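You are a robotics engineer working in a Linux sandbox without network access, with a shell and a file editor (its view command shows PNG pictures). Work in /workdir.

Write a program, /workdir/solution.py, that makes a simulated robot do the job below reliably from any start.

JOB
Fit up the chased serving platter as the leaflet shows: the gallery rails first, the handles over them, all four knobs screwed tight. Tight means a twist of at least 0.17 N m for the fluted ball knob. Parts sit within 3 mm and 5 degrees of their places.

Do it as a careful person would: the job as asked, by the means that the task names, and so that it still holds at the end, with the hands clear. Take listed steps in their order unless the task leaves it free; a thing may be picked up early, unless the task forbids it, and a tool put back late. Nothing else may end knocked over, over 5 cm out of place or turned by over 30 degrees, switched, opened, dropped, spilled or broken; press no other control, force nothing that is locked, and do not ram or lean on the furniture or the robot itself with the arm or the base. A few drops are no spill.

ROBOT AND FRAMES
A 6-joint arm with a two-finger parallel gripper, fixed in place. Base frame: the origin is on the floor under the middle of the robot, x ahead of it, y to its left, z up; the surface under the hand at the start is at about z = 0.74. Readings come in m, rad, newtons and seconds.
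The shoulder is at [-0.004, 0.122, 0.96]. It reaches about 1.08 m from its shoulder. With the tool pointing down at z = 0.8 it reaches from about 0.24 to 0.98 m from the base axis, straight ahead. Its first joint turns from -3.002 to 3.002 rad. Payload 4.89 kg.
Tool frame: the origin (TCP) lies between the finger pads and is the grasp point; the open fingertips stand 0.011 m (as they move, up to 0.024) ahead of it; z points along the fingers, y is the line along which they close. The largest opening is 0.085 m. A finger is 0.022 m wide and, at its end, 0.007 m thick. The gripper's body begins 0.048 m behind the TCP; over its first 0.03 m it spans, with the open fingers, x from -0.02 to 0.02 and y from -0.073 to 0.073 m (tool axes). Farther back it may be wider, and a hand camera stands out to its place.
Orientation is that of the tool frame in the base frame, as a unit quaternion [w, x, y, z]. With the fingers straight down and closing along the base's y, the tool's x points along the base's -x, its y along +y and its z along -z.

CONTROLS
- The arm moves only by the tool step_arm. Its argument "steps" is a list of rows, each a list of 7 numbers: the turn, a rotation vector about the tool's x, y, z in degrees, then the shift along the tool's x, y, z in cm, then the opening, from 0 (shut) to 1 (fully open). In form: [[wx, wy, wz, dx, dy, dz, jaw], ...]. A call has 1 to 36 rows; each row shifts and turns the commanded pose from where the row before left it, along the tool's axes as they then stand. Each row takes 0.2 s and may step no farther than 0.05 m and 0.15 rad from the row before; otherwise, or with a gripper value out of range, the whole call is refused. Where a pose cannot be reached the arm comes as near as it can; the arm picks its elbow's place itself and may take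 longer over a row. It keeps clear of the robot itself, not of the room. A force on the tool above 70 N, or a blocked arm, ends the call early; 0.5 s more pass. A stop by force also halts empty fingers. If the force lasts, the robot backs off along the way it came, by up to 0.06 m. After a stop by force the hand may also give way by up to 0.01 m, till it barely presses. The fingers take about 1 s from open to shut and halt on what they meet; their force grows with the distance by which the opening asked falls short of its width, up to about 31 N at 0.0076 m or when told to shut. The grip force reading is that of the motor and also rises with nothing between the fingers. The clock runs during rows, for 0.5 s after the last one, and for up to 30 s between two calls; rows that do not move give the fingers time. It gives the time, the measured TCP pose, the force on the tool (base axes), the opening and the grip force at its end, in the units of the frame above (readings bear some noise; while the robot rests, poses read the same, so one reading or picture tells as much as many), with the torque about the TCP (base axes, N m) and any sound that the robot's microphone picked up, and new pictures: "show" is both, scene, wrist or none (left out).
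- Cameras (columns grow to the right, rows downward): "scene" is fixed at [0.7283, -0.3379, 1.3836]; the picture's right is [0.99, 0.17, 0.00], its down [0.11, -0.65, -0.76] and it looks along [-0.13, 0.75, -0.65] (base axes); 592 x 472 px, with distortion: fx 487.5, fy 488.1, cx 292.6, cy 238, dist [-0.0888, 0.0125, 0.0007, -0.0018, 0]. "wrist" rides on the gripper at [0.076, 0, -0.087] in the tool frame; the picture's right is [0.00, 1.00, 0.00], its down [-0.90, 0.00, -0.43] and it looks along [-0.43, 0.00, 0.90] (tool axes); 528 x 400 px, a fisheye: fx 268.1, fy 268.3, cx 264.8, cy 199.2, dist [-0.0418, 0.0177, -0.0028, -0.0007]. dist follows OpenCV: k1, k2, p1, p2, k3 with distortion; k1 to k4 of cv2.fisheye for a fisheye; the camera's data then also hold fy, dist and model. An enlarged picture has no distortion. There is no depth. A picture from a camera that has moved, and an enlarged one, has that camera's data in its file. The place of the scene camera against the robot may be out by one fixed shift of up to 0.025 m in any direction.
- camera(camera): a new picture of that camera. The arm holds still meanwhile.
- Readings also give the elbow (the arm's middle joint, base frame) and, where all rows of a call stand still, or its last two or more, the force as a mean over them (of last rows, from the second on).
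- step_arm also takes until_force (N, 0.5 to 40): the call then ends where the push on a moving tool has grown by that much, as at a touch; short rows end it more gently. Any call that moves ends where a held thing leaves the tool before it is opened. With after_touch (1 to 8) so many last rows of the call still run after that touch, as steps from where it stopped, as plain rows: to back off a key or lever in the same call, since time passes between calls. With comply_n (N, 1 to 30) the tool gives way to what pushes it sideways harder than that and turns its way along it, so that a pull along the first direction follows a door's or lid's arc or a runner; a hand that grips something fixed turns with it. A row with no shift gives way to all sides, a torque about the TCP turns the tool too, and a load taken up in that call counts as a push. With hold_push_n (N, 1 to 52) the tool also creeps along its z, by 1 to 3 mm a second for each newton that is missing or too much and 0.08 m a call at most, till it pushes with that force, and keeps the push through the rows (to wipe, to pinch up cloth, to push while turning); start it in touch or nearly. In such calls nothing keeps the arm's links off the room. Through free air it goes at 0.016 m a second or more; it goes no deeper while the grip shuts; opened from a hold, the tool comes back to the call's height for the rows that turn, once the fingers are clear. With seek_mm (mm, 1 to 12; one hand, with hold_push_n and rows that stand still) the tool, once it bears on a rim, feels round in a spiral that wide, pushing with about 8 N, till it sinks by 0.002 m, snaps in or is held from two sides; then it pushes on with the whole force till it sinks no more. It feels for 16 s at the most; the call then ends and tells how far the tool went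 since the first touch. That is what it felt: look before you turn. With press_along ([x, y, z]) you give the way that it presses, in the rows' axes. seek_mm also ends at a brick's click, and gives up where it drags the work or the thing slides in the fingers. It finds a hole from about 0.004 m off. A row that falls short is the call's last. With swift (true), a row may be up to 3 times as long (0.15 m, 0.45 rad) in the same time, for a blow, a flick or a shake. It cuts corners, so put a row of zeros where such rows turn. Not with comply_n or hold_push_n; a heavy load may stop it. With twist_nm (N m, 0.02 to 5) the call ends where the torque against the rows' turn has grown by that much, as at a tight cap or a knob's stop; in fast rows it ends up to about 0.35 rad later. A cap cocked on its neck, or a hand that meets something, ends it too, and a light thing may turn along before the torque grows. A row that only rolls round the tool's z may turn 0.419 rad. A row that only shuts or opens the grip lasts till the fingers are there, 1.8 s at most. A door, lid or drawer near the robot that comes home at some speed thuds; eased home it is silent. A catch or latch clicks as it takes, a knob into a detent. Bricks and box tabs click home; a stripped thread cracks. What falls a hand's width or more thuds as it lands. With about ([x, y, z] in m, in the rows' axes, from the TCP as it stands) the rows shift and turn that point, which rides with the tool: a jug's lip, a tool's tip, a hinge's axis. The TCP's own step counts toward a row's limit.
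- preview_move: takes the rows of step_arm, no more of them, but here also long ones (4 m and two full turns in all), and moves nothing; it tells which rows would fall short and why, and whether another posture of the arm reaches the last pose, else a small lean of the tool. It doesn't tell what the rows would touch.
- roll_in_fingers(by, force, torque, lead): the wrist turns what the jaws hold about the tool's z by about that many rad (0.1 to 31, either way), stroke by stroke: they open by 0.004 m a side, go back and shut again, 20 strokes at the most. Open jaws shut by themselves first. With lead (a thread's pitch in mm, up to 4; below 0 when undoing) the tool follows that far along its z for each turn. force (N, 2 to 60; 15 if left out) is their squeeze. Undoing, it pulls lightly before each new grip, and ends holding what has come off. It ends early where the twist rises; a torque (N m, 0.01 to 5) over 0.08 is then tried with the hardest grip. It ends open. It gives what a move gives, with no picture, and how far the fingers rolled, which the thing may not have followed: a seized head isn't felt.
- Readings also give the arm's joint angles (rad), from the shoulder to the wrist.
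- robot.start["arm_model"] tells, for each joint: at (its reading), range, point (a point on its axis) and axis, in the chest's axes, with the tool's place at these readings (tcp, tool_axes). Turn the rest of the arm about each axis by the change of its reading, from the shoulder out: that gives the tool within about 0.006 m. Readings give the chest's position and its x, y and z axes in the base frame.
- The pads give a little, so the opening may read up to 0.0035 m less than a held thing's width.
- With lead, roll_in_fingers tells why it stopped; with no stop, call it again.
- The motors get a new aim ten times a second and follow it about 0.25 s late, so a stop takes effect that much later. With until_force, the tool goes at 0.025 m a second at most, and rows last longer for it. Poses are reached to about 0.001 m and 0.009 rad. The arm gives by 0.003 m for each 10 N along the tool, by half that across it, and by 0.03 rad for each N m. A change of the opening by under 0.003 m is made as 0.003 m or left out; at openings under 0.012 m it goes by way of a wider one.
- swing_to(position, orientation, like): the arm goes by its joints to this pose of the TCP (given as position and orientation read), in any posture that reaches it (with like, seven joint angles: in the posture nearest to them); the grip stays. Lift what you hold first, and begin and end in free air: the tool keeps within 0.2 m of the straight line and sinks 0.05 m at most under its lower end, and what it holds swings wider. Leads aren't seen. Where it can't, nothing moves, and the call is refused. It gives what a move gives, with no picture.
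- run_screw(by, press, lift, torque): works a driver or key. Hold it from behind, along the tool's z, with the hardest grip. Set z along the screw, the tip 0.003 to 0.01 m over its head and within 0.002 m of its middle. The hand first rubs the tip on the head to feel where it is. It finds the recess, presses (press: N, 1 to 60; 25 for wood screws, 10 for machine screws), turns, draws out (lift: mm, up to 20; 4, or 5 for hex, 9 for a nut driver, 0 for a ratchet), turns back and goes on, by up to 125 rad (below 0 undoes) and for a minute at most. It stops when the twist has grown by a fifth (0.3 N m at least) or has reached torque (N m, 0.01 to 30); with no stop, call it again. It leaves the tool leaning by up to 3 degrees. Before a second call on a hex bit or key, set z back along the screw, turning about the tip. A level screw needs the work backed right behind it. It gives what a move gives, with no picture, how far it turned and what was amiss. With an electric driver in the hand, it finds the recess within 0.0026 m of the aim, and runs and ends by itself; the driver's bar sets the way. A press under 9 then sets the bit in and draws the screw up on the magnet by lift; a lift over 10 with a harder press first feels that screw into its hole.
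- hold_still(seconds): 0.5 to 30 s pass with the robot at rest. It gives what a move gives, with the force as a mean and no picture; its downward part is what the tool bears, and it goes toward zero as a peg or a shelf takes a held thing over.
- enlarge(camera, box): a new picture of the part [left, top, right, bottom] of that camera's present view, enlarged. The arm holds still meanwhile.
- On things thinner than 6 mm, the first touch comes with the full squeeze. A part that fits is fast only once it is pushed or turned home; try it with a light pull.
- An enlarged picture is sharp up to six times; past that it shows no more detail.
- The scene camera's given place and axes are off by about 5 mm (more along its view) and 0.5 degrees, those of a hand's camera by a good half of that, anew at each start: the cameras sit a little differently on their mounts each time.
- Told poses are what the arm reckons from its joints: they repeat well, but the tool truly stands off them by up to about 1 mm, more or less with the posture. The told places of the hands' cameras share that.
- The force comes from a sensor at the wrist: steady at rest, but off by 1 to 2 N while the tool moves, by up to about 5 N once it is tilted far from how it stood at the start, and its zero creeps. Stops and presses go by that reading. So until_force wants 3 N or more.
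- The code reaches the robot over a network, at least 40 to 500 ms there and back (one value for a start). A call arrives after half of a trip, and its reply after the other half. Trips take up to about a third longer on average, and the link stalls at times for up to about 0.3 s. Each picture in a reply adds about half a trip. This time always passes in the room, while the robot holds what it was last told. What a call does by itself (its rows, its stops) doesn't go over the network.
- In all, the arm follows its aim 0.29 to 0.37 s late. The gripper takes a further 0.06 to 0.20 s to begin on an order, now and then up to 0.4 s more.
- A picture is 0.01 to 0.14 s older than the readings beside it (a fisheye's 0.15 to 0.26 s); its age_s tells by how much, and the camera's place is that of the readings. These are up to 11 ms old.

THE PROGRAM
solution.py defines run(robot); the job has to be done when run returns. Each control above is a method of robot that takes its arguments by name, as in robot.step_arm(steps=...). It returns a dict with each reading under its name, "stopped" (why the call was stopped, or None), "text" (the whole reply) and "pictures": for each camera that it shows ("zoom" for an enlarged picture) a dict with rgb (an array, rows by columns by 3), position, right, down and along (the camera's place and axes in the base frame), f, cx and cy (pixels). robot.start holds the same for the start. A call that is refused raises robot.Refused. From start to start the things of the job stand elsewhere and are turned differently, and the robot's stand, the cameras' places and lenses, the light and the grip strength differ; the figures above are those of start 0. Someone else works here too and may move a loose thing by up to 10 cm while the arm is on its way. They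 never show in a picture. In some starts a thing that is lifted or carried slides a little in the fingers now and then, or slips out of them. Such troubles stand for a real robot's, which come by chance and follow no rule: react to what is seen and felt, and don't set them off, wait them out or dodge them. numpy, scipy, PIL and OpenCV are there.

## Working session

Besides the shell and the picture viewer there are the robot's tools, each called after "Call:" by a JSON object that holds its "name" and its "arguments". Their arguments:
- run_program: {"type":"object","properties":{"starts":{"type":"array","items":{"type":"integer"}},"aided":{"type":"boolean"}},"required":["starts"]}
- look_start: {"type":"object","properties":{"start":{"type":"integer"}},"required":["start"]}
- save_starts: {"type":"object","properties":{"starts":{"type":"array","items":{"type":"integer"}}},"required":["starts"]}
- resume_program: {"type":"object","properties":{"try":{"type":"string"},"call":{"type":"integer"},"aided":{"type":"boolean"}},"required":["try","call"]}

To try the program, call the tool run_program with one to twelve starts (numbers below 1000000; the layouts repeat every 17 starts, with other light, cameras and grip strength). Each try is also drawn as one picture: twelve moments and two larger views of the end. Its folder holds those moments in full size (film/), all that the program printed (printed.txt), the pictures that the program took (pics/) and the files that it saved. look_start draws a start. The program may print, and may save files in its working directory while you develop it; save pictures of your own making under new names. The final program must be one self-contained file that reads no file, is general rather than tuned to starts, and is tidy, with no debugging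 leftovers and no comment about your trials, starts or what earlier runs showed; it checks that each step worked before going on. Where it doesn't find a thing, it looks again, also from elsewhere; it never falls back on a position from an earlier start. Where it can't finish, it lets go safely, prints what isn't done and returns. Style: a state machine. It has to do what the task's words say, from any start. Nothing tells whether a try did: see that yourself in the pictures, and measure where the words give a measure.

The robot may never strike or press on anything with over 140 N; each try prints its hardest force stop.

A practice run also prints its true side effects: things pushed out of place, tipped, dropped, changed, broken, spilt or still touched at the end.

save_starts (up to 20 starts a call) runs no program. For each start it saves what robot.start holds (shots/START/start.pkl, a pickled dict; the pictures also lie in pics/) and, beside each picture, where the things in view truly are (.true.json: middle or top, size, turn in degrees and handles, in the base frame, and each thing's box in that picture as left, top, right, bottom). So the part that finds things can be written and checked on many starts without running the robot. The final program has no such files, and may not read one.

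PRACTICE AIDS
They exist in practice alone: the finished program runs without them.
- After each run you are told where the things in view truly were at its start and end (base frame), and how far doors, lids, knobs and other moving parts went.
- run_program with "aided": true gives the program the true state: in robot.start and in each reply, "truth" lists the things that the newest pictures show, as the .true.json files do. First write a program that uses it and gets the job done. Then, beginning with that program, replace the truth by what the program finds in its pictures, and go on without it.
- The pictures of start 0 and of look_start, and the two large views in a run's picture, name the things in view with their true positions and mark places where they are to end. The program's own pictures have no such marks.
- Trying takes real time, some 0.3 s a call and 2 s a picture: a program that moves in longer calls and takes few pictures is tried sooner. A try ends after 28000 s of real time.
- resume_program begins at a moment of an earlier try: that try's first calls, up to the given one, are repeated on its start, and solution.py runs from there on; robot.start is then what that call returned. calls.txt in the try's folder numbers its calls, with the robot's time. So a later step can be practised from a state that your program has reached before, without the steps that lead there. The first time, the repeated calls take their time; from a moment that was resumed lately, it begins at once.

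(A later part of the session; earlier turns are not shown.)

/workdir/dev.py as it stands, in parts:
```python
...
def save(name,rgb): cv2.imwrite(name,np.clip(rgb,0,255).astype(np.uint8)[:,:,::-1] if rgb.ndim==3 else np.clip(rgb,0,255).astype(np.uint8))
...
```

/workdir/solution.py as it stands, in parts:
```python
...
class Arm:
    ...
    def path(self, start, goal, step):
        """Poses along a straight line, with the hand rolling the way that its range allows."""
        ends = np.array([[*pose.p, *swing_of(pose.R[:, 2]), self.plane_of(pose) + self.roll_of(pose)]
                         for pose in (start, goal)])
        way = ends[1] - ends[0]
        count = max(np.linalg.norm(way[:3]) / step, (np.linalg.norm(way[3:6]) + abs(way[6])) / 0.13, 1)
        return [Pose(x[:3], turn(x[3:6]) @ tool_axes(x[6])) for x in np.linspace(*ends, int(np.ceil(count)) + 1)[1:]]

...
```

View /workdir/runs/042_start700/film.png

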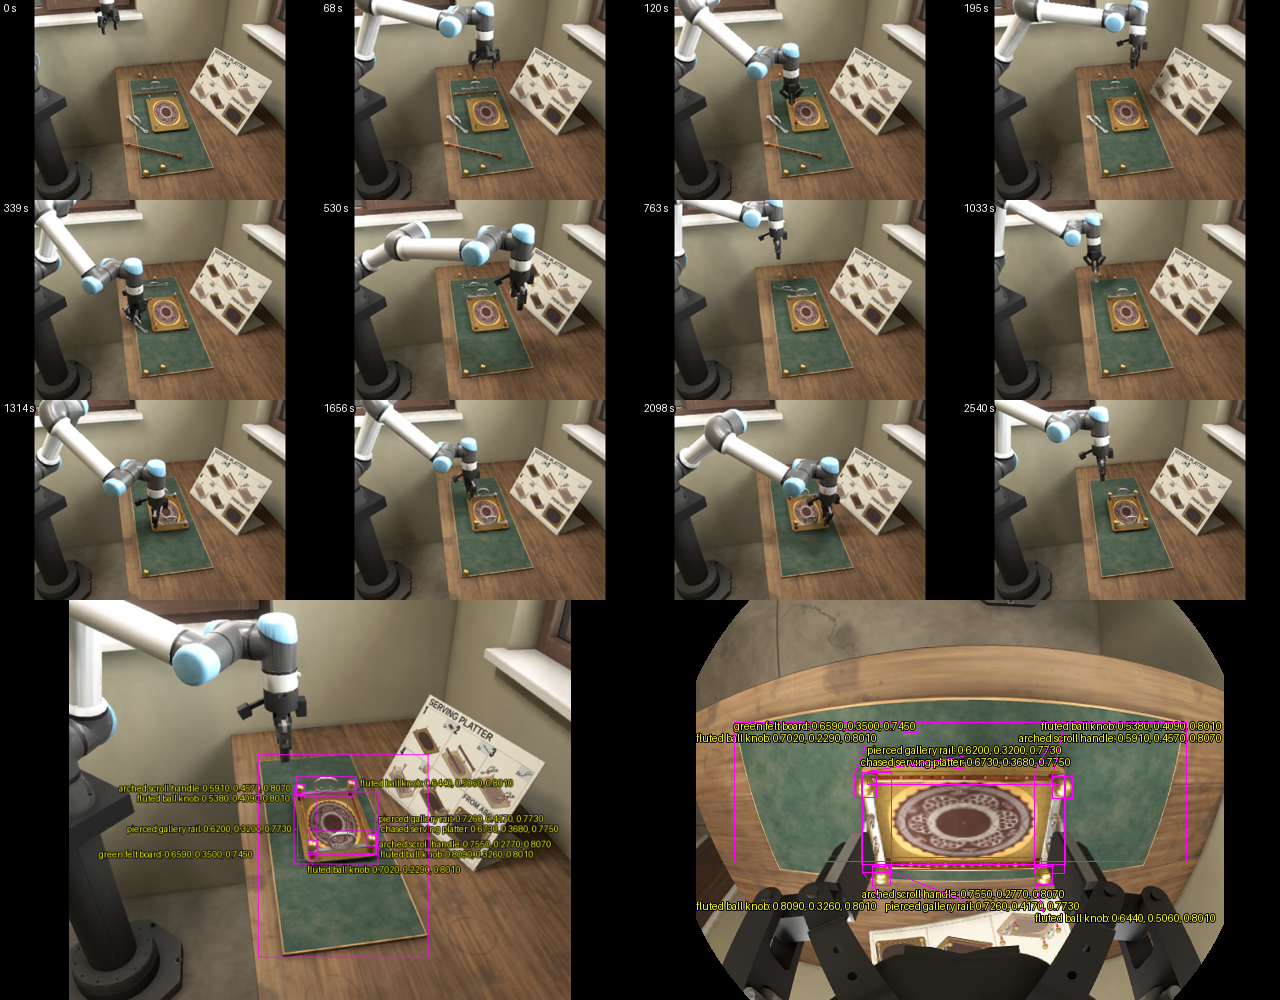

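```bash
cd /workdir && cat > tmp/check042.py <<'E'
import numpy as np
D={
700:((.673,.368,-48),[(.62,.32,-48),(.726,.417,132)],[(.755,.277,133),(.591,.457,133)],[(.644,.506),(.538,.409),(.809,.326),(.702,.229)]),
701:((.662,.427,-46),[(.61,.377,134),(.714,.476,-47)],[(.746,.338,-46),(.578,.515,134)],[(.526,.466),(.63,.565),(.799,.388),(.694,.289)]),
702:((.578,.333,-8),[(.589,.404,-8),(.568,.262,-8)],[(.7,.316,-8),(.457,.35,-8)],[(.447,.279),(.468,.422),(.689,.244),(.709,.387)]),
703:((.631,.376,-131),[(.577,.424,49),(.685,.328,49)],[(.713,.468,49),(.552,.286,49)],[(.497,.333),(.658,.516),(.766,.421),(.605,.238)]),
704:((.607,.451,-105),[(.676,.434,75),(.537,.469,75)],[(.637,.57,-105),(.576,.333,-104)],[(.506,.352),(.568,.588),(.707,.551),(.645,.315)]),
705:((.582,-.386,21),[(.608,-.454,21),(.556,-.319,-159)],[(.696,-.344,-159),(.468,-.43,-159)],[(.721,-.41),(.67,-.276),(.442,-.362),(.493,-.497)]),
706:((.613,.494,-47),[(.56,.446,-47),(.667,.543,-47)],[(.696,.405,133),(.53,.583,133)],[(.583,.633),(.478,.535),(.749,.453),(.643,.356)]),
707:((.644,.39,50),[(.588,.436,51),(.699,.344,-129)],[(.567,.297,-129),(.723,.485,-129)],[(.666,.53),(.511,.342),(.777,.439),(.622,.251)]),
708:((.659,.514,-48),[(.713,.562,-48),(.606,.466,132)],[(.741,.423,-48),(.578,.605,132)],[(.524,.556),(.794,.471),(.687,.375),(.631,.652)]),
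709:((.611,.515,-23),[(.582,.449,-23),(.64,.582,-23)],[(.499,.563,157),(.723,.467,157)],[(.527,.629),(.47,.497),(.694,.401),(.751,.533)]),
710:((.581,.377,112),[(.648,.405,113),(.514,.35,-67)],[(.628,.264,-67),(.535,.489,-68)],[(.602,.517),(.468,.463),(.694,.292),(.561,.237)]),
711:((.597,.513,-135),[(.545,.564,45),(.648,.463,-135)],[(.682,.6,46),(.512,.426,-134)],[(.631,.651),(.46,.477),(.562,.376),(.734,.55)]),
}
A,B=.122,.072
for s,(p,r,h,k) in D.items():
    best=None
    for da in np.linspace(-.5,.5,21):   # the told turn is rounded to whole degrees
        a=np.radians(p[2]+da);R=np.array([[np.cos(a),np.sin(a)],[-np.sin(a),np.cos(a)]])
        L=lambda q:np.abs(R@(np.array(q[:2])-p[:2]))
        e=[np.linalg.norm(L(q)-[0,B]) for q in r]+[np.linalg.norm(L(q)-[A,0]) for q in h]+[np.linalg.norm(L(q)-[A,B]) for q in k]
        if best is None or max(e)<max(best):best=e
    ang=max(abs((q[2]-p[2]+90)%180-90) for q in r+h)
    print(s,'worst mm %.1f'%(1e3*max(best)),'worst deg',ang)
E
python3 tmp/check042.py; grep -n "STUD\b\|STUD_\|^HALF\|^TIGHT\|^TORQUE" solution.py | head; echo; sed -n '/^class Job/,$p' solution.py | head -330
```

```text
700 worst mm 1.1 worst deg 1
701 worst mm 0.8 worst deg 1
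702 worst mm 1.2 worst deg 0
703 worst mm 2.2 worst deg 0
704 worst mm 1.3 worst deg 1
705 worst mm 1.0 worst deg 0
706 worst mm 1.0 worst deg 0
707 worst mm 1.6 worst deg 1
708 worst mm 0.9 worst deg 0
709 worst mm 1.0 worst deg 0
710 worst mm 0.9 worst deg 1
711 worst mm 0.9 worst deg 1
28:STUD_HEIGHT = 0.0355            # from the plate's top to a stud's tip
30:STUD_RADIUS = 0.003
413:    scores += 0.3 * patch.match(circle(plane, STUD_RADIUS, 24, np.pi / 2, np.pi, 0.0012), reach)
414:    for side in (-STUD_RADIUS, STUD_RADIUS):
672:    mosaic = Mosaic(views, board.shifted((PLATTER_HEIGHT - STUD_HEIGHT - 0.003) * UP), 0.6, 0.003, GOLD)
674:    return pose.shifted(STUD_HEIGHT * UP) if score > 0.45 else None
1001:        plane = platter.shifted((KNOB.top - STUD_HEIGHT) * platter.R[:, 2])
1012:        plane = platter.shifted((0.02 - STUD_HEIGHT) * platter.R[:, 2])
1263:TIGHT = 0.25                    # N m with which the knobs are pulled up
1264:TIGHT_ENOUGH = 0.19             # N m that will do where the fingers slip before that

class Job:
    """The state machine. Each state is the method of its name, and gives the next state."""

    def __init__(self, robot):
        self.robot, self.arm = robot, Arm(robot)
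        self.bench = self.inspector = self.platter = None
        self.seats = ([Seat(RAIL, (0, 1)), Seat(RAIL, (2, 3)), Seat(HANDLE, (1, 2)), Seat(HANDLE, (3, 0))]
                      + [Seat(KNOB, (k,)) for k in range(4)])
        self.loose = []         # (score, part) of what the last survey showed and has not been taken up yet
        self.bumps = []         # places at which the fingertips may have met something unseen
        self.seat = None        # the seat in work
        self.tried = []         # the parts for which the fingers have reached for that seat, as they lay then
        self.part = None        # the part for it
        self.found = False      # whether that part has been seen from close by
        self.origin = None      # the pose of the tool in which it was taken
        self.held = None        # that part's pose in the tool's axes, while it is in the fingers
        self.taken = None       # how it showed there just after the fingers had shut
        self.tight = False      # whether the knob on the seat in work has taken the full twist
        self.stale = True       # whether things may have moved since the last survey
        self.troubles = (Trouble, robot.Refused, ValueError, IndexError)    # the last two come of an unusable picture
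        self.trouble = None
        self.visits = Counter()

    def run(self):
        state = State.BEGIN
        while state is not State.FINISH and self.visits[state] < PATIENCE:
            self.visits[state] += 1
            try:
                state = getattr(self, state.name.lower())()
            except self.troubles as trouble:
                self.trouble, state = trouble, State.RECOVER
        self.finish()

    # ------------------------------------------------------------ helpers

    @property
    def hang(self):
        """How far the fingers, or what they hold, reach below the TCP."""
        return max(FINGERTIP, np.linalg.norm(self.held.p[1:])) if self.held else FINGERTIP

    def holding(self):
        return self.held is not None and self.arm.reading["width"] > 0.5 * self.part.kind.width

    def tops(self):
        """For each stud, the kind of the uppermost part that is fitted on it."""
        tops = dict.fromkeys(range(4))
        tops.update({k: seat.kind for seat in self.seats if seat.filled for k in seat.studs})
        return tops

    def fitted(self):
        return [seat.part(self.platter) for seat in self.seats if seat.filled]

    def is_fitted(self, part):
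        """Whether a part that was seen is one of those that are on their seats."""
        return any(np.linalg.norm((other.pose.p - part.pose.p)[:2]) < 0.025 if part.kind is KNOB else other.covers(part)
                   for other in self.fitted() if other.kind is part.kind)

    def obstacles(self):
        """Points on all that is known to stand about, but for the part in work."""
        x, y = np.meshgrid(*(np.linspace(-size / 2, size / 2, 20) for size in PLATE_SIZE))
        plate = np.vstack([np.column_stack([x.ravel(), y.ravel(), 0 * x.ravel()]), *rectangle(PLATE_SIZE, 0.004)])
        points = [self.platter.at(plate - STUD_HEIGHT * UP)]
        points += [self.platter.at(stroke(tip, tip - STUD_HEIGHT * UP, 5)) for tip in STUDS]
        points += [part.points() for part in self.fitted() + [part for score, part in self.loose if score > 0.5]]
        return np.vstack(points + self.bumps)

    def overhang(self, seat):
        """How far the platter's feet under a seat stand out over the board's edge."""
        feet = self.bench.board.local(self.platter.at(STUDS[list(seat.studs)]))[:, :2]
        return (np.abs(feet) - BOARD_SIZE / 2).max()

    def tool_at_seat(self):
        """The pose of the tool with the held part on its seat, the way round that is easiest for the arm."""
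        seat = self.seat.part(self.platter).pose
        yaws = np.arange(24) * np.pi / 12 if self.seat.kind is KNOB else (0, np.pi)
        tools = [seat.nudged([0, 0, 0, 0, 0, yaw]) * self.held.inverse() for yaw in yaws]
        return min(tools, key=lambda tool: abs(self.arm.roll_of(tool)))

    def carry(self, goal, nearby=False):
        """Take the held part to over the goal. A knob would bounce away if it fell far, so it goes slowly and low."""
        if self.part.kind is KNOB and not self.stale:
            way = plan_low_way(self.bench, goal, self.hang, self.obstacles())
            arrived = self.arm.drive([*way, way[-1]], 0.005, until_force=8)
            if arrived:
                return
        self.bench.travel(goal, self.hang, bulky=self.part.kind is not KNOB and not nearby)

    def depth(self):
        """How far the held part's foot is below the studs' tips."""
        return -self.platter.local(self.arm.pose.at(self.held.p))[2]

    def lift(self, empty):
        """Raise the part that has just been taken, a bar right clear of the studs. False if more than it comes along."""
        arm, knob = self.arm, self.part.kind is KNOB
        first = arm.aim.shifted(0.02 * (-arm.aim.R[:, 2] if knob else UP))
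        for goal in [first] if knob else [first, self.bench.above(first, self.hang)]:
            stuck = arm.feel(goal, np.clip(10 + arm.reading["ft_force"][2], 10, 40))
            if stuck or empty - arm.reading["ft_force"][2] > HEAVY:
                return False
        return True

    def back_off(self):
        """Draw the held part up off the studs, to try again."""
        if self.arm.feel(self.arm.aim.shifted((self.depth() + 0.01) * self.platter.R[:, 2]), 8):
            self.let_go()
            raise Trouble(f"the {self.seat.kind.name} does not come off the studs")
        self.stale = self.seat.kind is KNOB or self.visits[State.ALIGN] % 2 == 0
        return State.PUT_DOWN if self.stale else State.ALIGN

    def feel_for_stud(self, free):
        """Lower the held knob bit by bit. Its countersink pushes it toward the stud, so go with any sideways push."""
        axis = self.platter.R[:, 2]
        step, drift = -0.004 * axis, 0 * axis
        for _ in range(16):
            push = self.arm.nudge(step) - free
            borne = push @ axis
            across = push - borne * axis
            if not self.holding():
                raise Trouble("the knob slipped")
            if borne > 1 and np.linalg.norm(across) > 0.3 + 0.08 * borne and unit(across) @ drift > -0.3:
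                drift = unit(across)
                step = 0.001 * drift
            elif borne < 3.5 and self.depth() < 0.006:
                step = -0.001 * axis
            else:
                return

    def let_go(self, by=0.012):
        """Open the fingers a little and draw them off along their length, as far as the arm can."""
        self.held = None
        self.arm.grip(min(MAX_OPENING, self.arm.reading["width"] + by))
        self.arm.drive([self.arm.aim.nudged([0, 0, -0.03, 0, 0, 0])] * 2, 0.01)

    def shy_off(self, grip):
        """The fingers have met more than the part. Draw them off, and keep them away from there next time."""
        self.bumps += [self.arm.pose.at([0, side * (grip.opening / 2 + 0.004), FINGERTIP - 0.006]) for side in (-1, 1)]
        self.let_go(grip.opening - self.arm.reading["width"])
        self.stale = True
        return State.SURVEY

    def leave(self, play):
        """Leave the held part on the felt. A leaning hand slides away level, so that the part can settle."""
        arm = self.arm
        self.part, self.held = Part(self.part.kind, arm.pose * self.held), None
        arm.grip(arm.reading["width"] + play)
        arm.move(arm.aim.shifted(0.001 * UP - 0.012 * arm.aim.R[:, 2] * [1, 1, 0]), step=0.002)
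        self.let_go(0.003)
        return State.SURVEY if self.stale else State.LOCATE

    def clear_view(self):
        """Lift the empty hand and open it wide, so that the camera sees between the fingers."""
        self.arm.move(self.bench.above(self.arm.aim))
        self.arm.grip(MAX_OPENING)

    def reach_round_knob(self, offset):
        """Bring the open fingers down round the knob that sits on the seat in work, offset from its place."""
        self.part = self.seat.part(self.platter.shifted(self.platter.R @ offset))
        self.held = Pose(np.array([0, 0, KNOB.hold[1]]), tool_axes(0))
        tool = self.tool_at_seat().shifted(offset[2] * self.platter.R[:, 2])
        self.held, self.arm.opening = None, KNOB.width + 0.011
        self.bench.travel(tool)
        if self.arm.touch(tool, 5):
            raise Trouble("the fingers do not get round the knob")

    # ------------------------------------------------------------ states

    def begin(self):
        """Find the board, and come in over it at the height at which the hand starts."""
        reading = self.robot.start if self.visits[State.BEGIN] == 1 else self.robot.camera(camera="scene")
        board = find_board(reading["pictures"]["scene"])
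        if board is None:
            return State.BEGIN
        self.bench = Bench(self.arm, board)
        self.inspector = Inspector(self.robot, self.arm, self.bench)
        self.arm.move(Pose(board.at([-0.1, 0, self.arm.pose.p[2] - board.p[2]]), self.arm.pose.R))
        return State.SURVEY

    def survey(self):
        """Find the platter and the loose parts, roughly."""
        self.clear_view()
        platter, self.loose = self.inspector.survey()
        if platter is None:
            return State.SURVEY
        flipped = self.platter and platter.R[:, 0] @ self.platter.R[:, 0] < 0
        self.platter = platter.nudged([0, 0, 0, 0, 0, np.pi if flipped else 0])
        if self.seat:
            look = self.inspector.knobs_on_plate if self.seat.kind is KNOB else self.inspector.bars_on_plate
            self.loose += look(self.platter)
        self.stale = False
        return State.INSPECT

    def inspect(self):
        """Measure the platter, and see whether the seat in work holds its part as it should."""
        seat, tops = self.seat, self.tops()
        if seat and seat.kind is KNOB:
            del tops[seat.studs[0]]
        elif seat:
            tops.update(dict.fromkeys(seat.studs, seat.kind))
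        self.clear_view()
        platter = self.inspector.platter(self.platter, tops, (-0.7, 0.0, 0.7)[self.visits[State.INSPECT] % 3])
        if platter is None:
            return State.SURVEY
        self.platter = platter
        self.bench.make_room(platter.at(np.vstack(rectangle(PLATE_SIZE, 1))))
        offsets = seat and self.inspector.on_seat(seat, platter)
        if offsets is None or np.abs(offsets[:, :2]).max() > 0.0025:
            return State.SURVEY if self.stale else State.CHOOSE
        home = np.abs(offsets[:, 2]).max() < (0.0035 if seat.kind is KNOB else 0.0025)
        if seat.kind is KNOB and not (home and self.tight):
            self.reach_round_knob(offsets[0] * UP)
            return State.UNSCREW if self.tight else State.SCREW
        if not home:
            return State.SURVEY if self.stale else State.CHOOSE
        seat.filled, self.seat, self.tight, self.stale = True, None, False, False
        self.bumps, self.tried, self.visits = [], [], Counter()
        return State.CHOOSE

    def choose(self):
        """Take the next empty seat in the leaflet's order, and the likeliest part for it.

        Of like seats, the one that is best borne by the board comes first, so that the platter does not tip.
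        A bar that has been left on the plate comes first, as it is in the way, unless it has twice been tried in vain.
        Else one that has fallen over comes last, when there is more room to stand it up.
        Of the knobs that show plainly, the nearest is taken, so that it has no long way to be carried.
        """
        def rank(k):
            score, part = self.loose[k]
            plain = score > 0.55 and not part.lying
            if part.kind is KNOB:
                return plain, -np.linalg.norm(part.pose.p - self.seat.part(self.platter).pose.p) if plain else score
            in_the_way = bool(self.tried) and score > 0.5 and part.lies_on(self.platter)
            return -(sum(other.covers(part) for other in self.tried) // 2), in_the_way, plain, score

        empty = [seat for seat in self.seats if not seat.filled]
        if not empty:
            return State.FINISH
        self.seat = self.seat or min((seat for seat in empty if seat.kind is empty[0].kind), key=self.overhang)
        self.loose = [(score, part) for score, part in self.loose if not self.is_fitted(part)]
        suitable = [k for k, (_, part) in enumerate(self.loose) if part.kind is self.seat.kind]
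        if not suitable:
            return State.SURVEY
        self.part, self.found = self.loose.pop(max(suitable, key=rank))[1], False
        return State.LOCATE

    def locate(self):
        """Measure the part from close by."""
        self.clear_view()
        self.part = self.inspector.part(self.part)
        if self.part is None or self.is_fitted(self.part):
            return State.SURVEY if self.found else State.CHOOSE
        self.found = True
        self.loose = [(score, part) for score, part in self.loose if not self.part.covers(part)]
        self.bench.make_room(self.part.points())
        return State.ROLL_OVER if self.part.needs_rolling else State.GRASP

    def roll_over(self):
        """Roll a rail that is not on its foot by a quarter turn. Without room for that, it is first taken elsewhere."""
        arm, tools = self.arm, plan_roll(self.bench, self.part, self.obstacles(), 0.002)
        if tools is None:
            return State.GRASP
        arm.opening = RAIL.top + 0.012
        self.bench.travel(tools[0])
        if arm.touch(tools[0], 6) or arm.grip(0.0) < RAIL.top - 0.005:
            self.let_go()
            raise Trouble("the fingers missed the rail's eye")
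        held = arm.pose.inverse() * self.part.pose
        arm.drive([tool.shifted(0.001 * UP) for tool in tools], 0.01, until_force=20)
        arm.feel(tools[-1].shifted(-0.0015 * UP), 10)
        self.held = held
        return self.leave(0.004)

    def grasp(self):
        """Take the part and lift it. A last look tells if it has moved; each third time the fingers find that out."""
        arm, part = self.arm, self.part
        grip = plan_grip(self.bench, part, self.obstacles())
        arm.opening = grip.opening
        self.bench.travel(grip.tool)
        if grip.square and self.visits[State.GRASP] % 3:
            moved = self.inspector.glimpse(part, 0.008)
            if moved is None or np.linalg.norm(moved) > 0.0025:
                return State.LOCATE
        self.tried.append(part)
        arm.move(drawn_back(grip.tool))
        if arm.touch(grip.tool, 6):
            if grip.tool.local(arm.pose.p)[2] < -0.009:
                return self.shy_off(grip)
            arm.move(arm.aim.nudged([0, 0, -0.0015, 0, 0, 0]))
        self.origin, held, empty = arm.pose, arm.pose.inverse() * part.pose, arm.reading["ft_force"][2]
        if arm.grip(0.0) > grip.width + 0.002:
            return self.shy_off(grip)
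        self.held = held.shifted([0, -held.p[1] if grip.square else 0, 0])
        if not self.holding():
            raise Trouble(f"the fingers missed the {part.kind.name}")
        self.taken = self.inspector.glimpse(Part(part.kind, arm.pose * self.held), 0.006) if grip.square else None
        if not self.lift(empty):
            arm.drive([self.origin], 0.004)
            return self.shy_off(grip)
        return State.PUT_DOWN if self.taken is None else State.ALIGN

    def put_down(self):
        """Set the held part down on the felt, turned toward upright, to take it up anew. Without room, put it back."""
        arm, kind = self.arm, self.part.kind
        tool = plan_rest(self.bench, kind, self.held, self.obstacles()) or self.origin
        self.carry(Pose(tool.p, turn(-swing_of(tool.R[:, 2])) @ tool.R))
        self.carry(tool, nearby=True)
        arm.touch(tool.shifted(-0.004 * UP), 4)
        return self.leave(0.018 if kind is HANDLE else 0.006)

    def align(self):
        """Carry the part over its seat, measure both again, and bring it down to just over the studs."""
        arm, kind = self.arm, self.seat.kind
        tool = self.tool_at_seat()
        near = max(self.seat.studs, key=lambda k: tool.local(self.platter.at(STUDS[k]))[0])
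        inward = 0.035 * np.sign(tool.local(self.platter.p)[1])
        studs, asides, spread = {RAIL: ([near, 3 - near], [(0, inward, 0)], BARELY),
                                 HANDLE: (self.seat.studs, [(-0.05, inward, 0)], BARELY),
                                 KNOB: ([near], [(0, -0.05, 0), (0, 0.05, 0)], UNTURNED)}[kind]
        seen = []
        for aside in asides:
            self.carry(Pose(tool.at(aside), tool.R))
            seen += self.inspector.studs_from_here(self.platter, {k: self.tops()[k] for k in studs})
        platter, _, kept = fit_pose(self.platter, STUDS, seen, spread)
        self.stale = not kept or not platter.near(self.platter, 0.004, 0.02)
        shows = self.inspector.glimpse(Part(kind, arm.pose * self.held), 0.008)
        if self.stale or shows is None or np.linalg.norm(shows - self.taken) > 0.001:
            return State.PUT_DOWN
        correction = shows * [1, 0, 0]
        self.platter, self.held, self.taken = platter, self.held.shifted(correction), shows - correction
        entry = self.tool_at_seat().shifted((0.005 - kind.seat) * platter.R[:, 2])
        self.carry(entry, nearby=True)
```

```bash
cd /workdir && cat tmp/mz.py; for s in $(seq 700 711); do echo "$s calls $(wc -l < runs/042_start$s/calls.txt) pics $(ls runs/042_start$s/pics/*.png | wc -l) scene $(ls runs/042_start$s/pics/*scene*.png | wc -l)"; done; ls runs/042_start700/pics | head -12; cat runs/042_start700/pics/$(ls runs/042_start700/pics | grep json | sed -n 5p)
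```

```text
import sys, glob, json, os
from PIL import Image, ImageDraw
run, a, b = sys.argv[1], int(sys.argv[2]), int(sys.argv[3])
cols = int(sys.argv[4]) if len(sys.argv)>4 else 8
S = int(sys.argv[5]) if len(sys.argv)>5 else 200
T = {int(l.split()[0]): l.split()[1] for l in open(f"runs/{run}/calls.txt") if l.split()[0].isdigit()}
fs = [f for f in sorted(glob.glob(f"runs/{run}/pics/*_zoom.png"), key=lambda f:int(os.path.basename(f).split('_')[0])) if a <= int(os.path.basename(f).split('_')[0]) <= b]
rows = (len(fs)+cols-1)//cols
M = Image.new("RGB", (cols*S, rows*S))
for i,f in enumerate(fs):
    n = int(os.path.basename(f).split('_')[0])
    im = Image.open(f).convert("RGB").resize((S,S))
    j = json.load(open(f[:-4]+".json"))
    d = ImageDraw.Draw(im); d.text((2,2), f"{n} {T.get(n)}s", fill=(255,255,0)); d.text((2,S-12), str([round(x,3) for x in j['position']]), fill=(255,255,0))
    M.paste(im, ((i%cols)*S, (i//cols)*S))
M.save("tmp/mz.png"); print(len(fs), M.size)
700 calls 903 pics 341 scene 1
701 calls 587 pics 209 scene 1
702 calls 565 pics 201 scene 1
703 calls 474 pics 162 scene 1
704 calls 473 pics 162 scene 1
705 calls 478 pics 162 scene 1
706 calls 553 pics 198 scene 1
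707 calls 570 pics 198 scene 1
708 calls 594 pics 201 scene 1
709 calls 496 pics 165 scene 1
710 calls 586 pics 201 scene 1
711 calls 547 pics 182 scene 1
000_scene.json
000_scene.png
000_wrist.json
000_wrist.png
006_zoom.json
006_zoom.png
009_zoom.json
009_zoom.png
011_zoom.json
011_zoom.png
014_zoom.json
014_zoom.png
{"position": [0.4552, 0.333, 1.079], "right": [-0.6801, 0.7331, 0.0003], "down": [0.6628, 0.6147, 0.4275], "along": [0.3132, 0.2909, -0.904], "f": 387.4, "cx": 266.0, "cy": 427.8, "age_s": 0.186}
```

```bash
cd /workdir && cat > tmp/resurvey.py <<'E'
import glob, json, os, numpy as np
from PIL import Image, ImageDraw
for s in range(700,712):
    run=f"runs/042_start{s}"
    T={int(l.split()[0]):l.split()[1] for l in open(run+"/calls.txt") if l.split()[0].isdigit()}
    fs=sorted(glob.glob(run+"/pics/*_zoom.json"),key=lambda f:int(os.path.basename(f).split('_')[0]))
    J=[(int(os.path.basename(f).split('_')[0]),json.load(open(f))) for f in fs]
    z0,f0=J[0][1]['position'][2],J[0][1]['f']
    sv=[n for n,j in J if abs(j['position'][2]-z0)<0.004 and abs(j['f']-f0)<0.15*f0]
    groups=[]
    for n in sv:
        if groups and n-groups[-1][-1]<8: groups[-1].append(n)
        else: groups.append([n])
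    print(s,[(g[0],len(g),T[g[0]]) for g in groups])
E
python3 tmp/resurvey.py; sed -n '/    def align/,$p' solution.py | tail -n +24
```

```text
700 [(6, 7, '13.2'), (176, 7, '303.0'), (283, 7, '482.2'), (336, 7, '598.9'), (405, 7, '730.3'), (462, 8, '856.1'), (527, 7, '995.8')]
701 [(6, 5, '13.5'), (85, 8, '155.0'), (174, 5, '361.7')]
702 [(6, 7, '13.2'), (84, 9, '127.7'), (112, 2, '195.5')]
703 [(6, 7, '12.9')]
704 [(6, 7, '13.2')]
705 [(6, 8, '12.1')]
706 [(6, 6, '12.1'), (267, 6, '417.0')]
707 [(6, 7, '12.8'), (171, 7, '293.9'), (197, 2, '369.4')]
708 [(7, 4, '16.6'), (337, 5, '904.8')]
709 [(6, 6, '13.3')]
710 [(6, 8, '13.2'), (523, 11, '1639.0')]
711 [(6, 6, '11.2')]
            raise Trouble("something is in the way over the studs")
        arm.settle(entry)
        return State.START_THREAD if kind is KNOB else State.SLIP_ON

    def slip_on(self):
        """Lower a rail or a handle over its two studs."""
        arm, full = self.arm, -self.seat.kind.seat
        for _ in range(5):
            arm.feel(arm.aim.shifted((self.depth() - full) * self.platter.R[:, 2]), 7, step=0.002)
            if not self.holding():
                raise Trouble(f"the {self.seat.kind.name} slipped")
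            if self.depth() > full - 0.003:
                break
        if self.depth() < 0.6 * full:
            return self.back_off()
        self.let_go()
        self.stale = True
        return State.INSPECT

    def start_thread(self):
        """Set the knob on its stud and give it a first turn. It is let go only if it then holds against a light pull."""
        arm, axis, entry = self.arm, self.platter.R[:, 2], self.arm.aim
        for x, y in ((0, 0), (1, 0), (-1, 0), (0, 1), (0, -1)):
            arm.settle(entry.nudged([0.0025 * x, 0.0025 * y, 0, 0, 0, 0]))
            free = arm.nudge(0 * axis)
            self.feel_for_stud(free)
            if self.depth() > 0.002:
                arm.drive([arm.aim.swung(-2.0 * axis, arm.aim.at(self.held.p)).shifted(-PITCH / 3 * axis)], 1.0, twist_nm=0.15)
            while self.depth() > -0.001:
                pull = (free - arm.nudge(0.001 * axis)) @ axis
                if pull > 1.4:
                    arm.nudge(-0.001 * axis)
                    self.part = Part(KNOB, arm.pose * self.held)
                    return State.SCREW
            arm.move(arm.aim.shifted(0.004 * axis))
        return self.back_off()

    def screw(self):
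        """Turn the knob till it is tight. If that takes more turns than the thread has, the fingers slip and squeeze harder."""
        arm, axis = self.arm, self.platter.R[:, 2]
        self.held, self.stale = None, True
        start, rolled, why = arm.aim, 0.0, ""
        way = self.platter.local(self.part.pose.p)[2] - KNOB.seat
        while not why and rolled < 10 * 2 * np.pi:
            arm.settle(start.shifted(-axis * min(rolled / (2 * np.pi) * PITCH, way - 0.002)))
            more, why = arm.roll(by=7.0, force=15 if rolled < 40 else 30, torque=TIGHT, lead=1000 * PITCH)
            rolled += more
        slipped_at = re.search(r"at about ([\d.]+) N m", why)
        self.tight = float(slipped_at[1]) >= TIGHT_ENOUGH if slipped_at else "rose to the torque" in why
        self.let_go(0.003)
        return State.INSPECT

    def unscrew(self):
        """Take off a knob that has gone tight too high up."""
        arm, self.tight = self.arm, False
        for _ in range(4):
            arm.roll(by=-14.0, force=15, torque=2 * TIGHT, lead=-1000 * PITCH)
            if arm.reading["width"] < KNOB.width + 0.002:
                arm.grip(0.0)
                self.held = Pose(np.array([0, 0, KNOB.hold[1]]), tool_axes(0))
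                self.back_off()
                return State.PUT_DOWN
        raise Trouble("a knob is stuck on its stud")

    def recover(self):
        """After a stop, a slip or a miss: get clear, and start again from what is there."""
        self.stale = True
        self.arm.drive([self.arm.aim], 1.0)
        if self.holding():
            return State.PUT_DOWN
        self.let_go()
        return State.SURVEY

    def finish(self):
        """Put down what is still held, take the hand away and tell what is not done."""
        for step in (self.free_hand, self.withdraw):
            try:
                step()
            except self.troubles as trouble:
                self.trouble = trouble
        undone = Counter(seat.kind.name for seat in self.seats if not seat.filled)
        if undone:
            print("Not fitted:", ", ".join(f"{count} x {name}" for name, count in undone.items()))
            print("Last trouble:", self.trouble or "something was not found, or did not go on")
        else:
            print("The platter is fitted up.")

    def free_hand(self):
        if self.holding():
            self.put_down()

    def withdraw(self):
        if self.bench:
            self.bench.travel(Pose(self.bench.board.at([-0.1, 0, 0.25]), tool_axes(self.bench.yaw)), self.hang)


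def run(robot):
    Job(robot).run()
```

```bash
cd /workdir && cat > tmp/mish.py <<'E'
import glob, json, os, sys
from PIL import Image, ImageDraw
def sheet(events,name,S=190,before=3,after=5):
    M=Image.new("RGB",((before+after)*S,len(events)*S))
    for r,(s,n0) in enumerate(events):
        run=f"runs/042_start{s}"
        fs=sorted(glob.glob(run+"/pics/*_zoom.png"),key=lambda f:int(os.path.basename(f).split('_')[0]))
        ns=[int(os.path.basename(f).split('_')[0]) for f in fs]
        i=ns.index(n0)
        for c,k in enumerate(range(i-before,i+after)):
            im=Image.open(fs[k]).convert("RGB").resize((S,S))
            ImageDraw.Draw(im).text((2,2),f"{s} #{ns[k]}",fill=(255,255,0))
            M.paste(im,(c*S,r*S))
    M.save(name)
sheet([(700,n) for n in (176,283,336,405,462,527)],"tmp/mish_a.png")
sheet([(701,174),(702,84),(706,267),(707,171),(708,337),(710,523)],"tmp/mish_b.png")
E
python3 tmp/mish.py; for e in "700 176" "700 283" "700 336" "700 405" "700 462" "700 527" "701 174" "702 84" "706 267" "707 171" "708 337" "710 523"; do set -- $e; echo -n "$1 $2: "; awk -v n=$2 '$1>=n-22 && $1<n {printf "%s", ($4=="enlarge"?"E":($4=="step_arm"?".":"["$4"]"))}' runs/042_start$1/calls.txt; echo; done
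```

```text
700 176: .E.E.E.E.E.E.E.E.E.E.E
700 283: .E.E...EEEE.EEEE...EEE
700 336: .E.E.E.E.E.E.E...EEEE.
700 405: EEEE.EEEE...EEE.EEE...
700 462: .E.E.E...EEEE.EEEE...E
700 527: EEE...EEE.EEE.........
701 174: E.E.E.E.E.E...EEEE.EEE
702 84: .......E.E.E.E.E.E.E.E
706 267: .E.E.E.E.E.E.E.E.EEEEE
707 171: .E.E.E.E.E.E.E.E.E.E.E
708 337: E.E.E.EEEEEE...EEEE.EE
710 523: EE...EEEE.EEEE...E.E.E
```

View /workdir/tmp/mish_a.png

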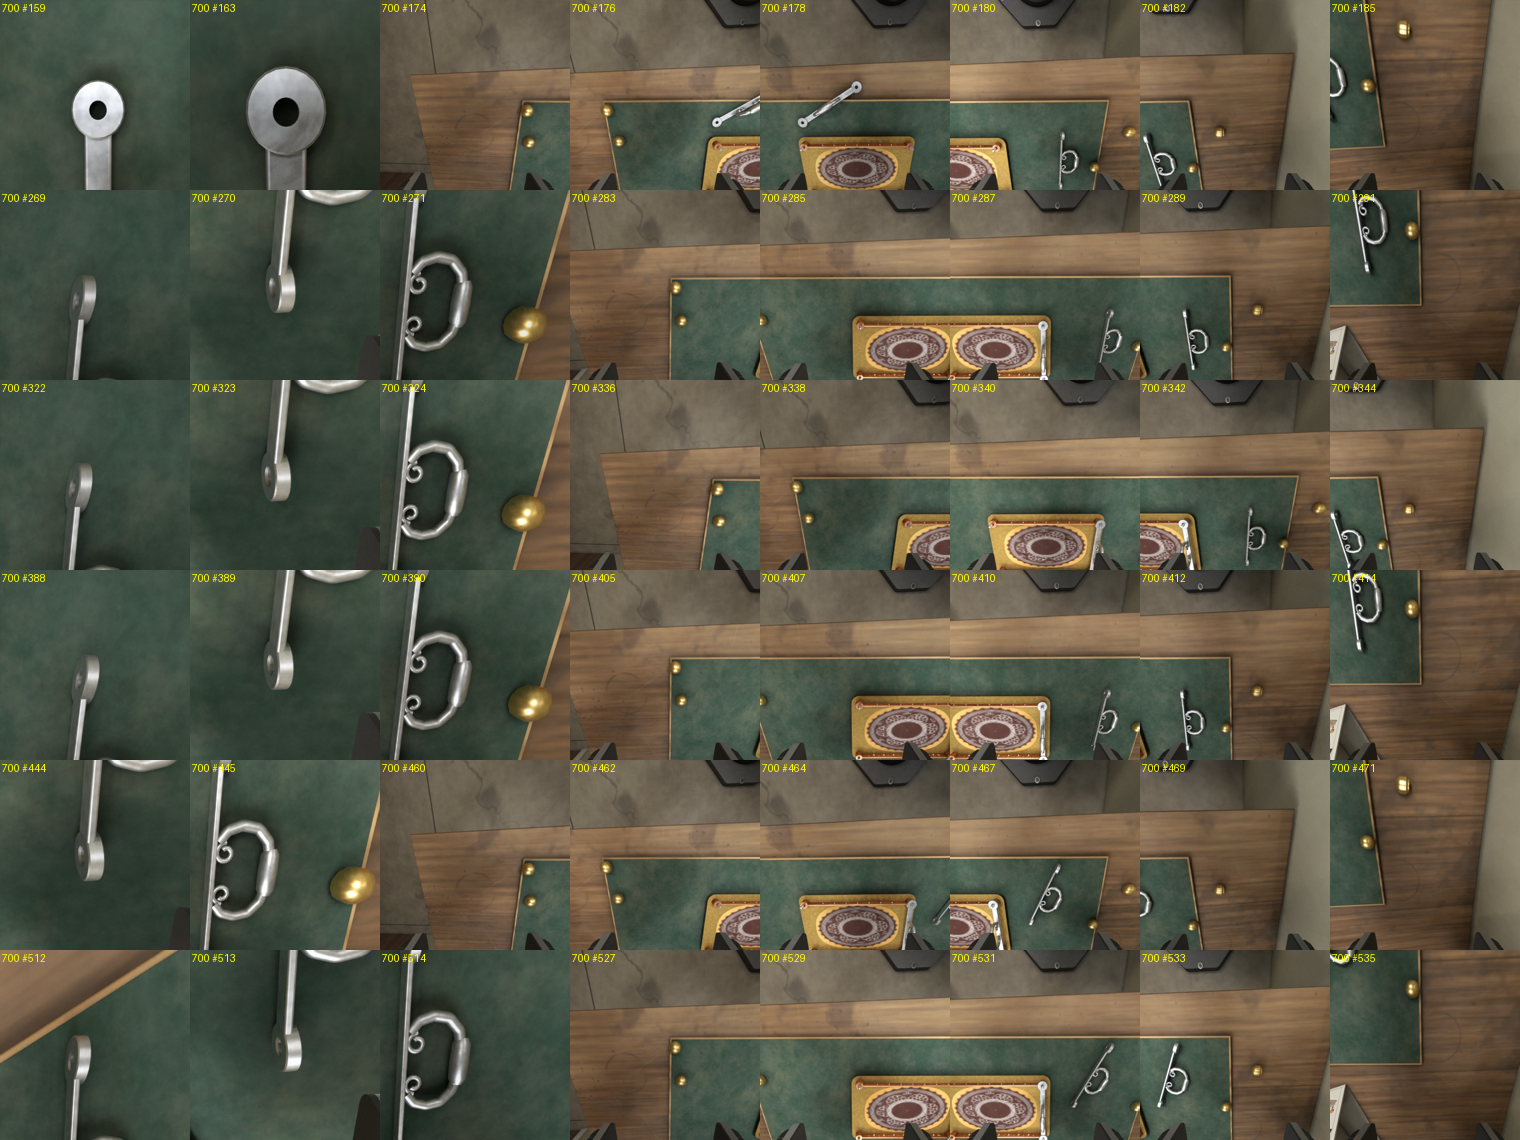

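View /workdir/tmp/mish_b.png

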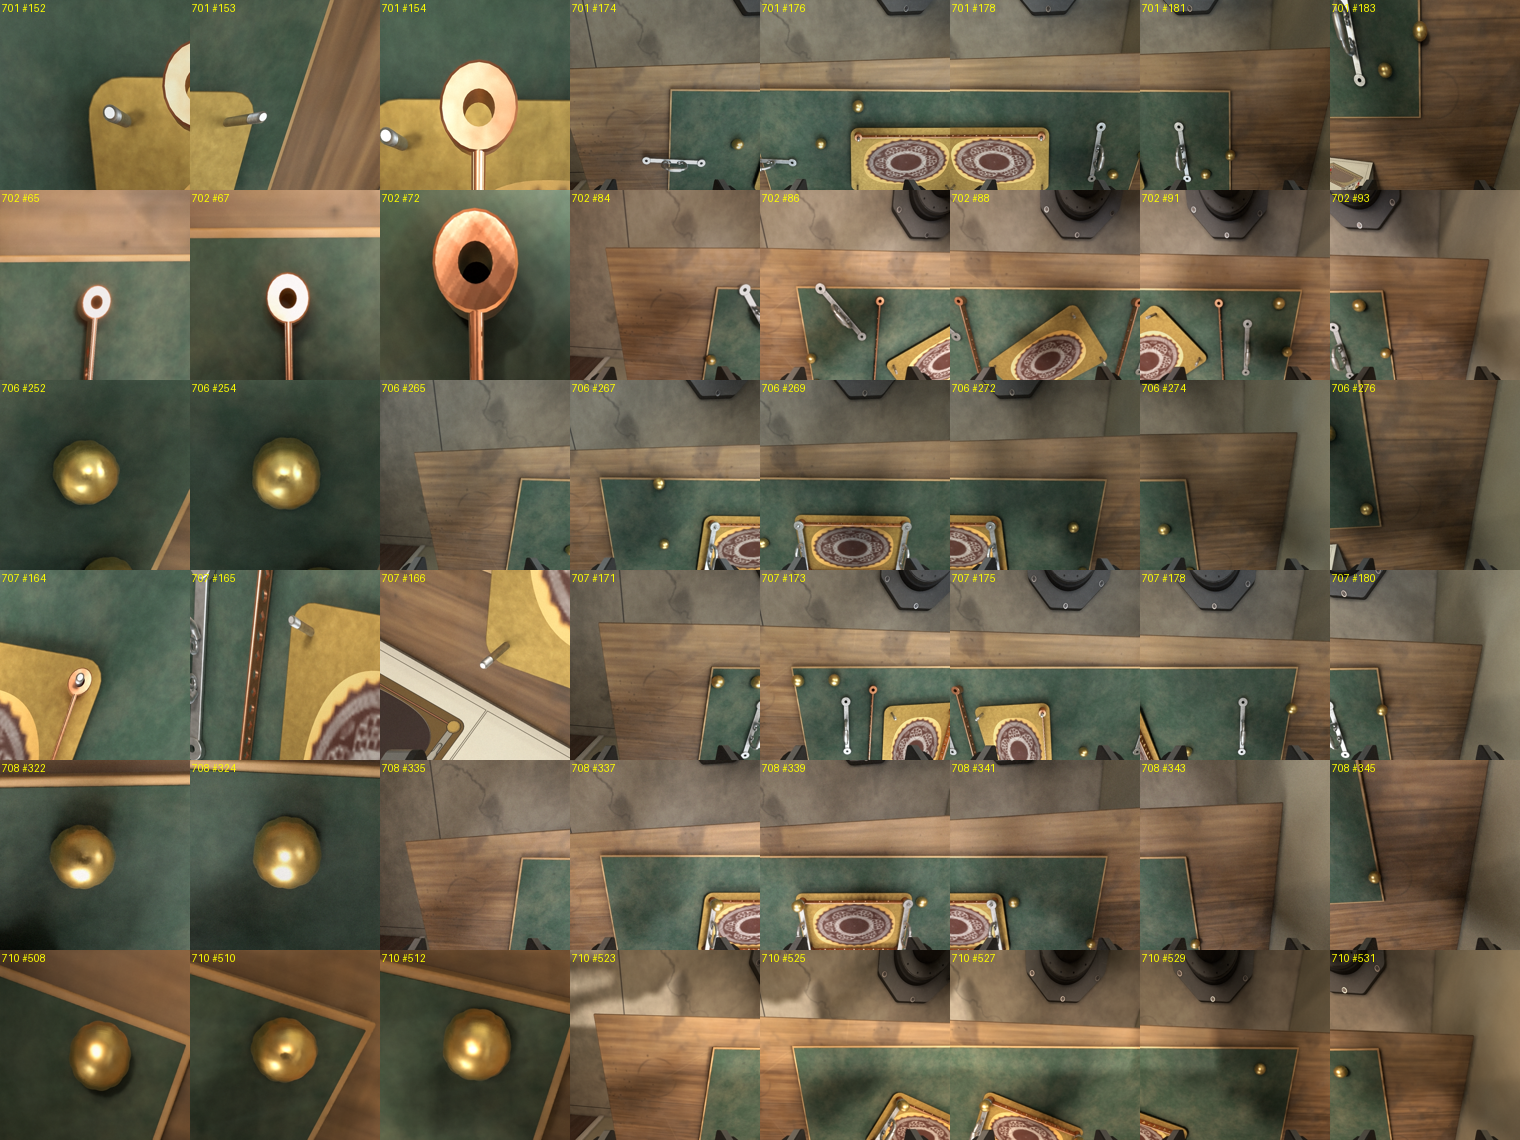

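```bash
cd /workdir && cmp solution.py runs/042_start711/solution.py && echo "identical to the program that ran"; grep -n -i -E "truth|pickle|\bopen\(|imwrite|\.save\(|debug|TODO|trial|start [0-9]" solution.py || echo "no leftovers"; grep -n "print(" solution.py; grep -n "^import\|^from" solution.py
```

```text
identical to the program that ran
549:        trials = [[patch.peaks(rate_knob(patch, middle, axis, reach))[0] for patch in patches] for axis in axes]
550:        ranks = [*np.argsort([-sum(score for score, _ in trial) for trial in trials])[:3], 0]
551:        places = [meet(origins, [unit(point - o) for (_, point), o in zip(trials[k], origins)], middle) for k in ranks]
1701:            print("Not fitted:", ", ".join(f"{count} x {name}" for name, count in undone.items()))
1702:            print("Last trouble:", self.trouble or "something was not found, or did not go on")
1704:            print("The platter is fitted up.")
7:import re
8:from collections import Counter
9:from contextlib import suppress
10:from dataclasses import dataclass
11:from enum import Enum, auto
12:from itertools import product
14:import cv2
15:import numpy as np
16:from scipy.ndimage import map_coordinates, maximum_filter
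17:from scipy.optimize import least_squares, minimize
18:from scipy.spatial import cKDTree
19:from scipy.spatial.transform import Rotation
```

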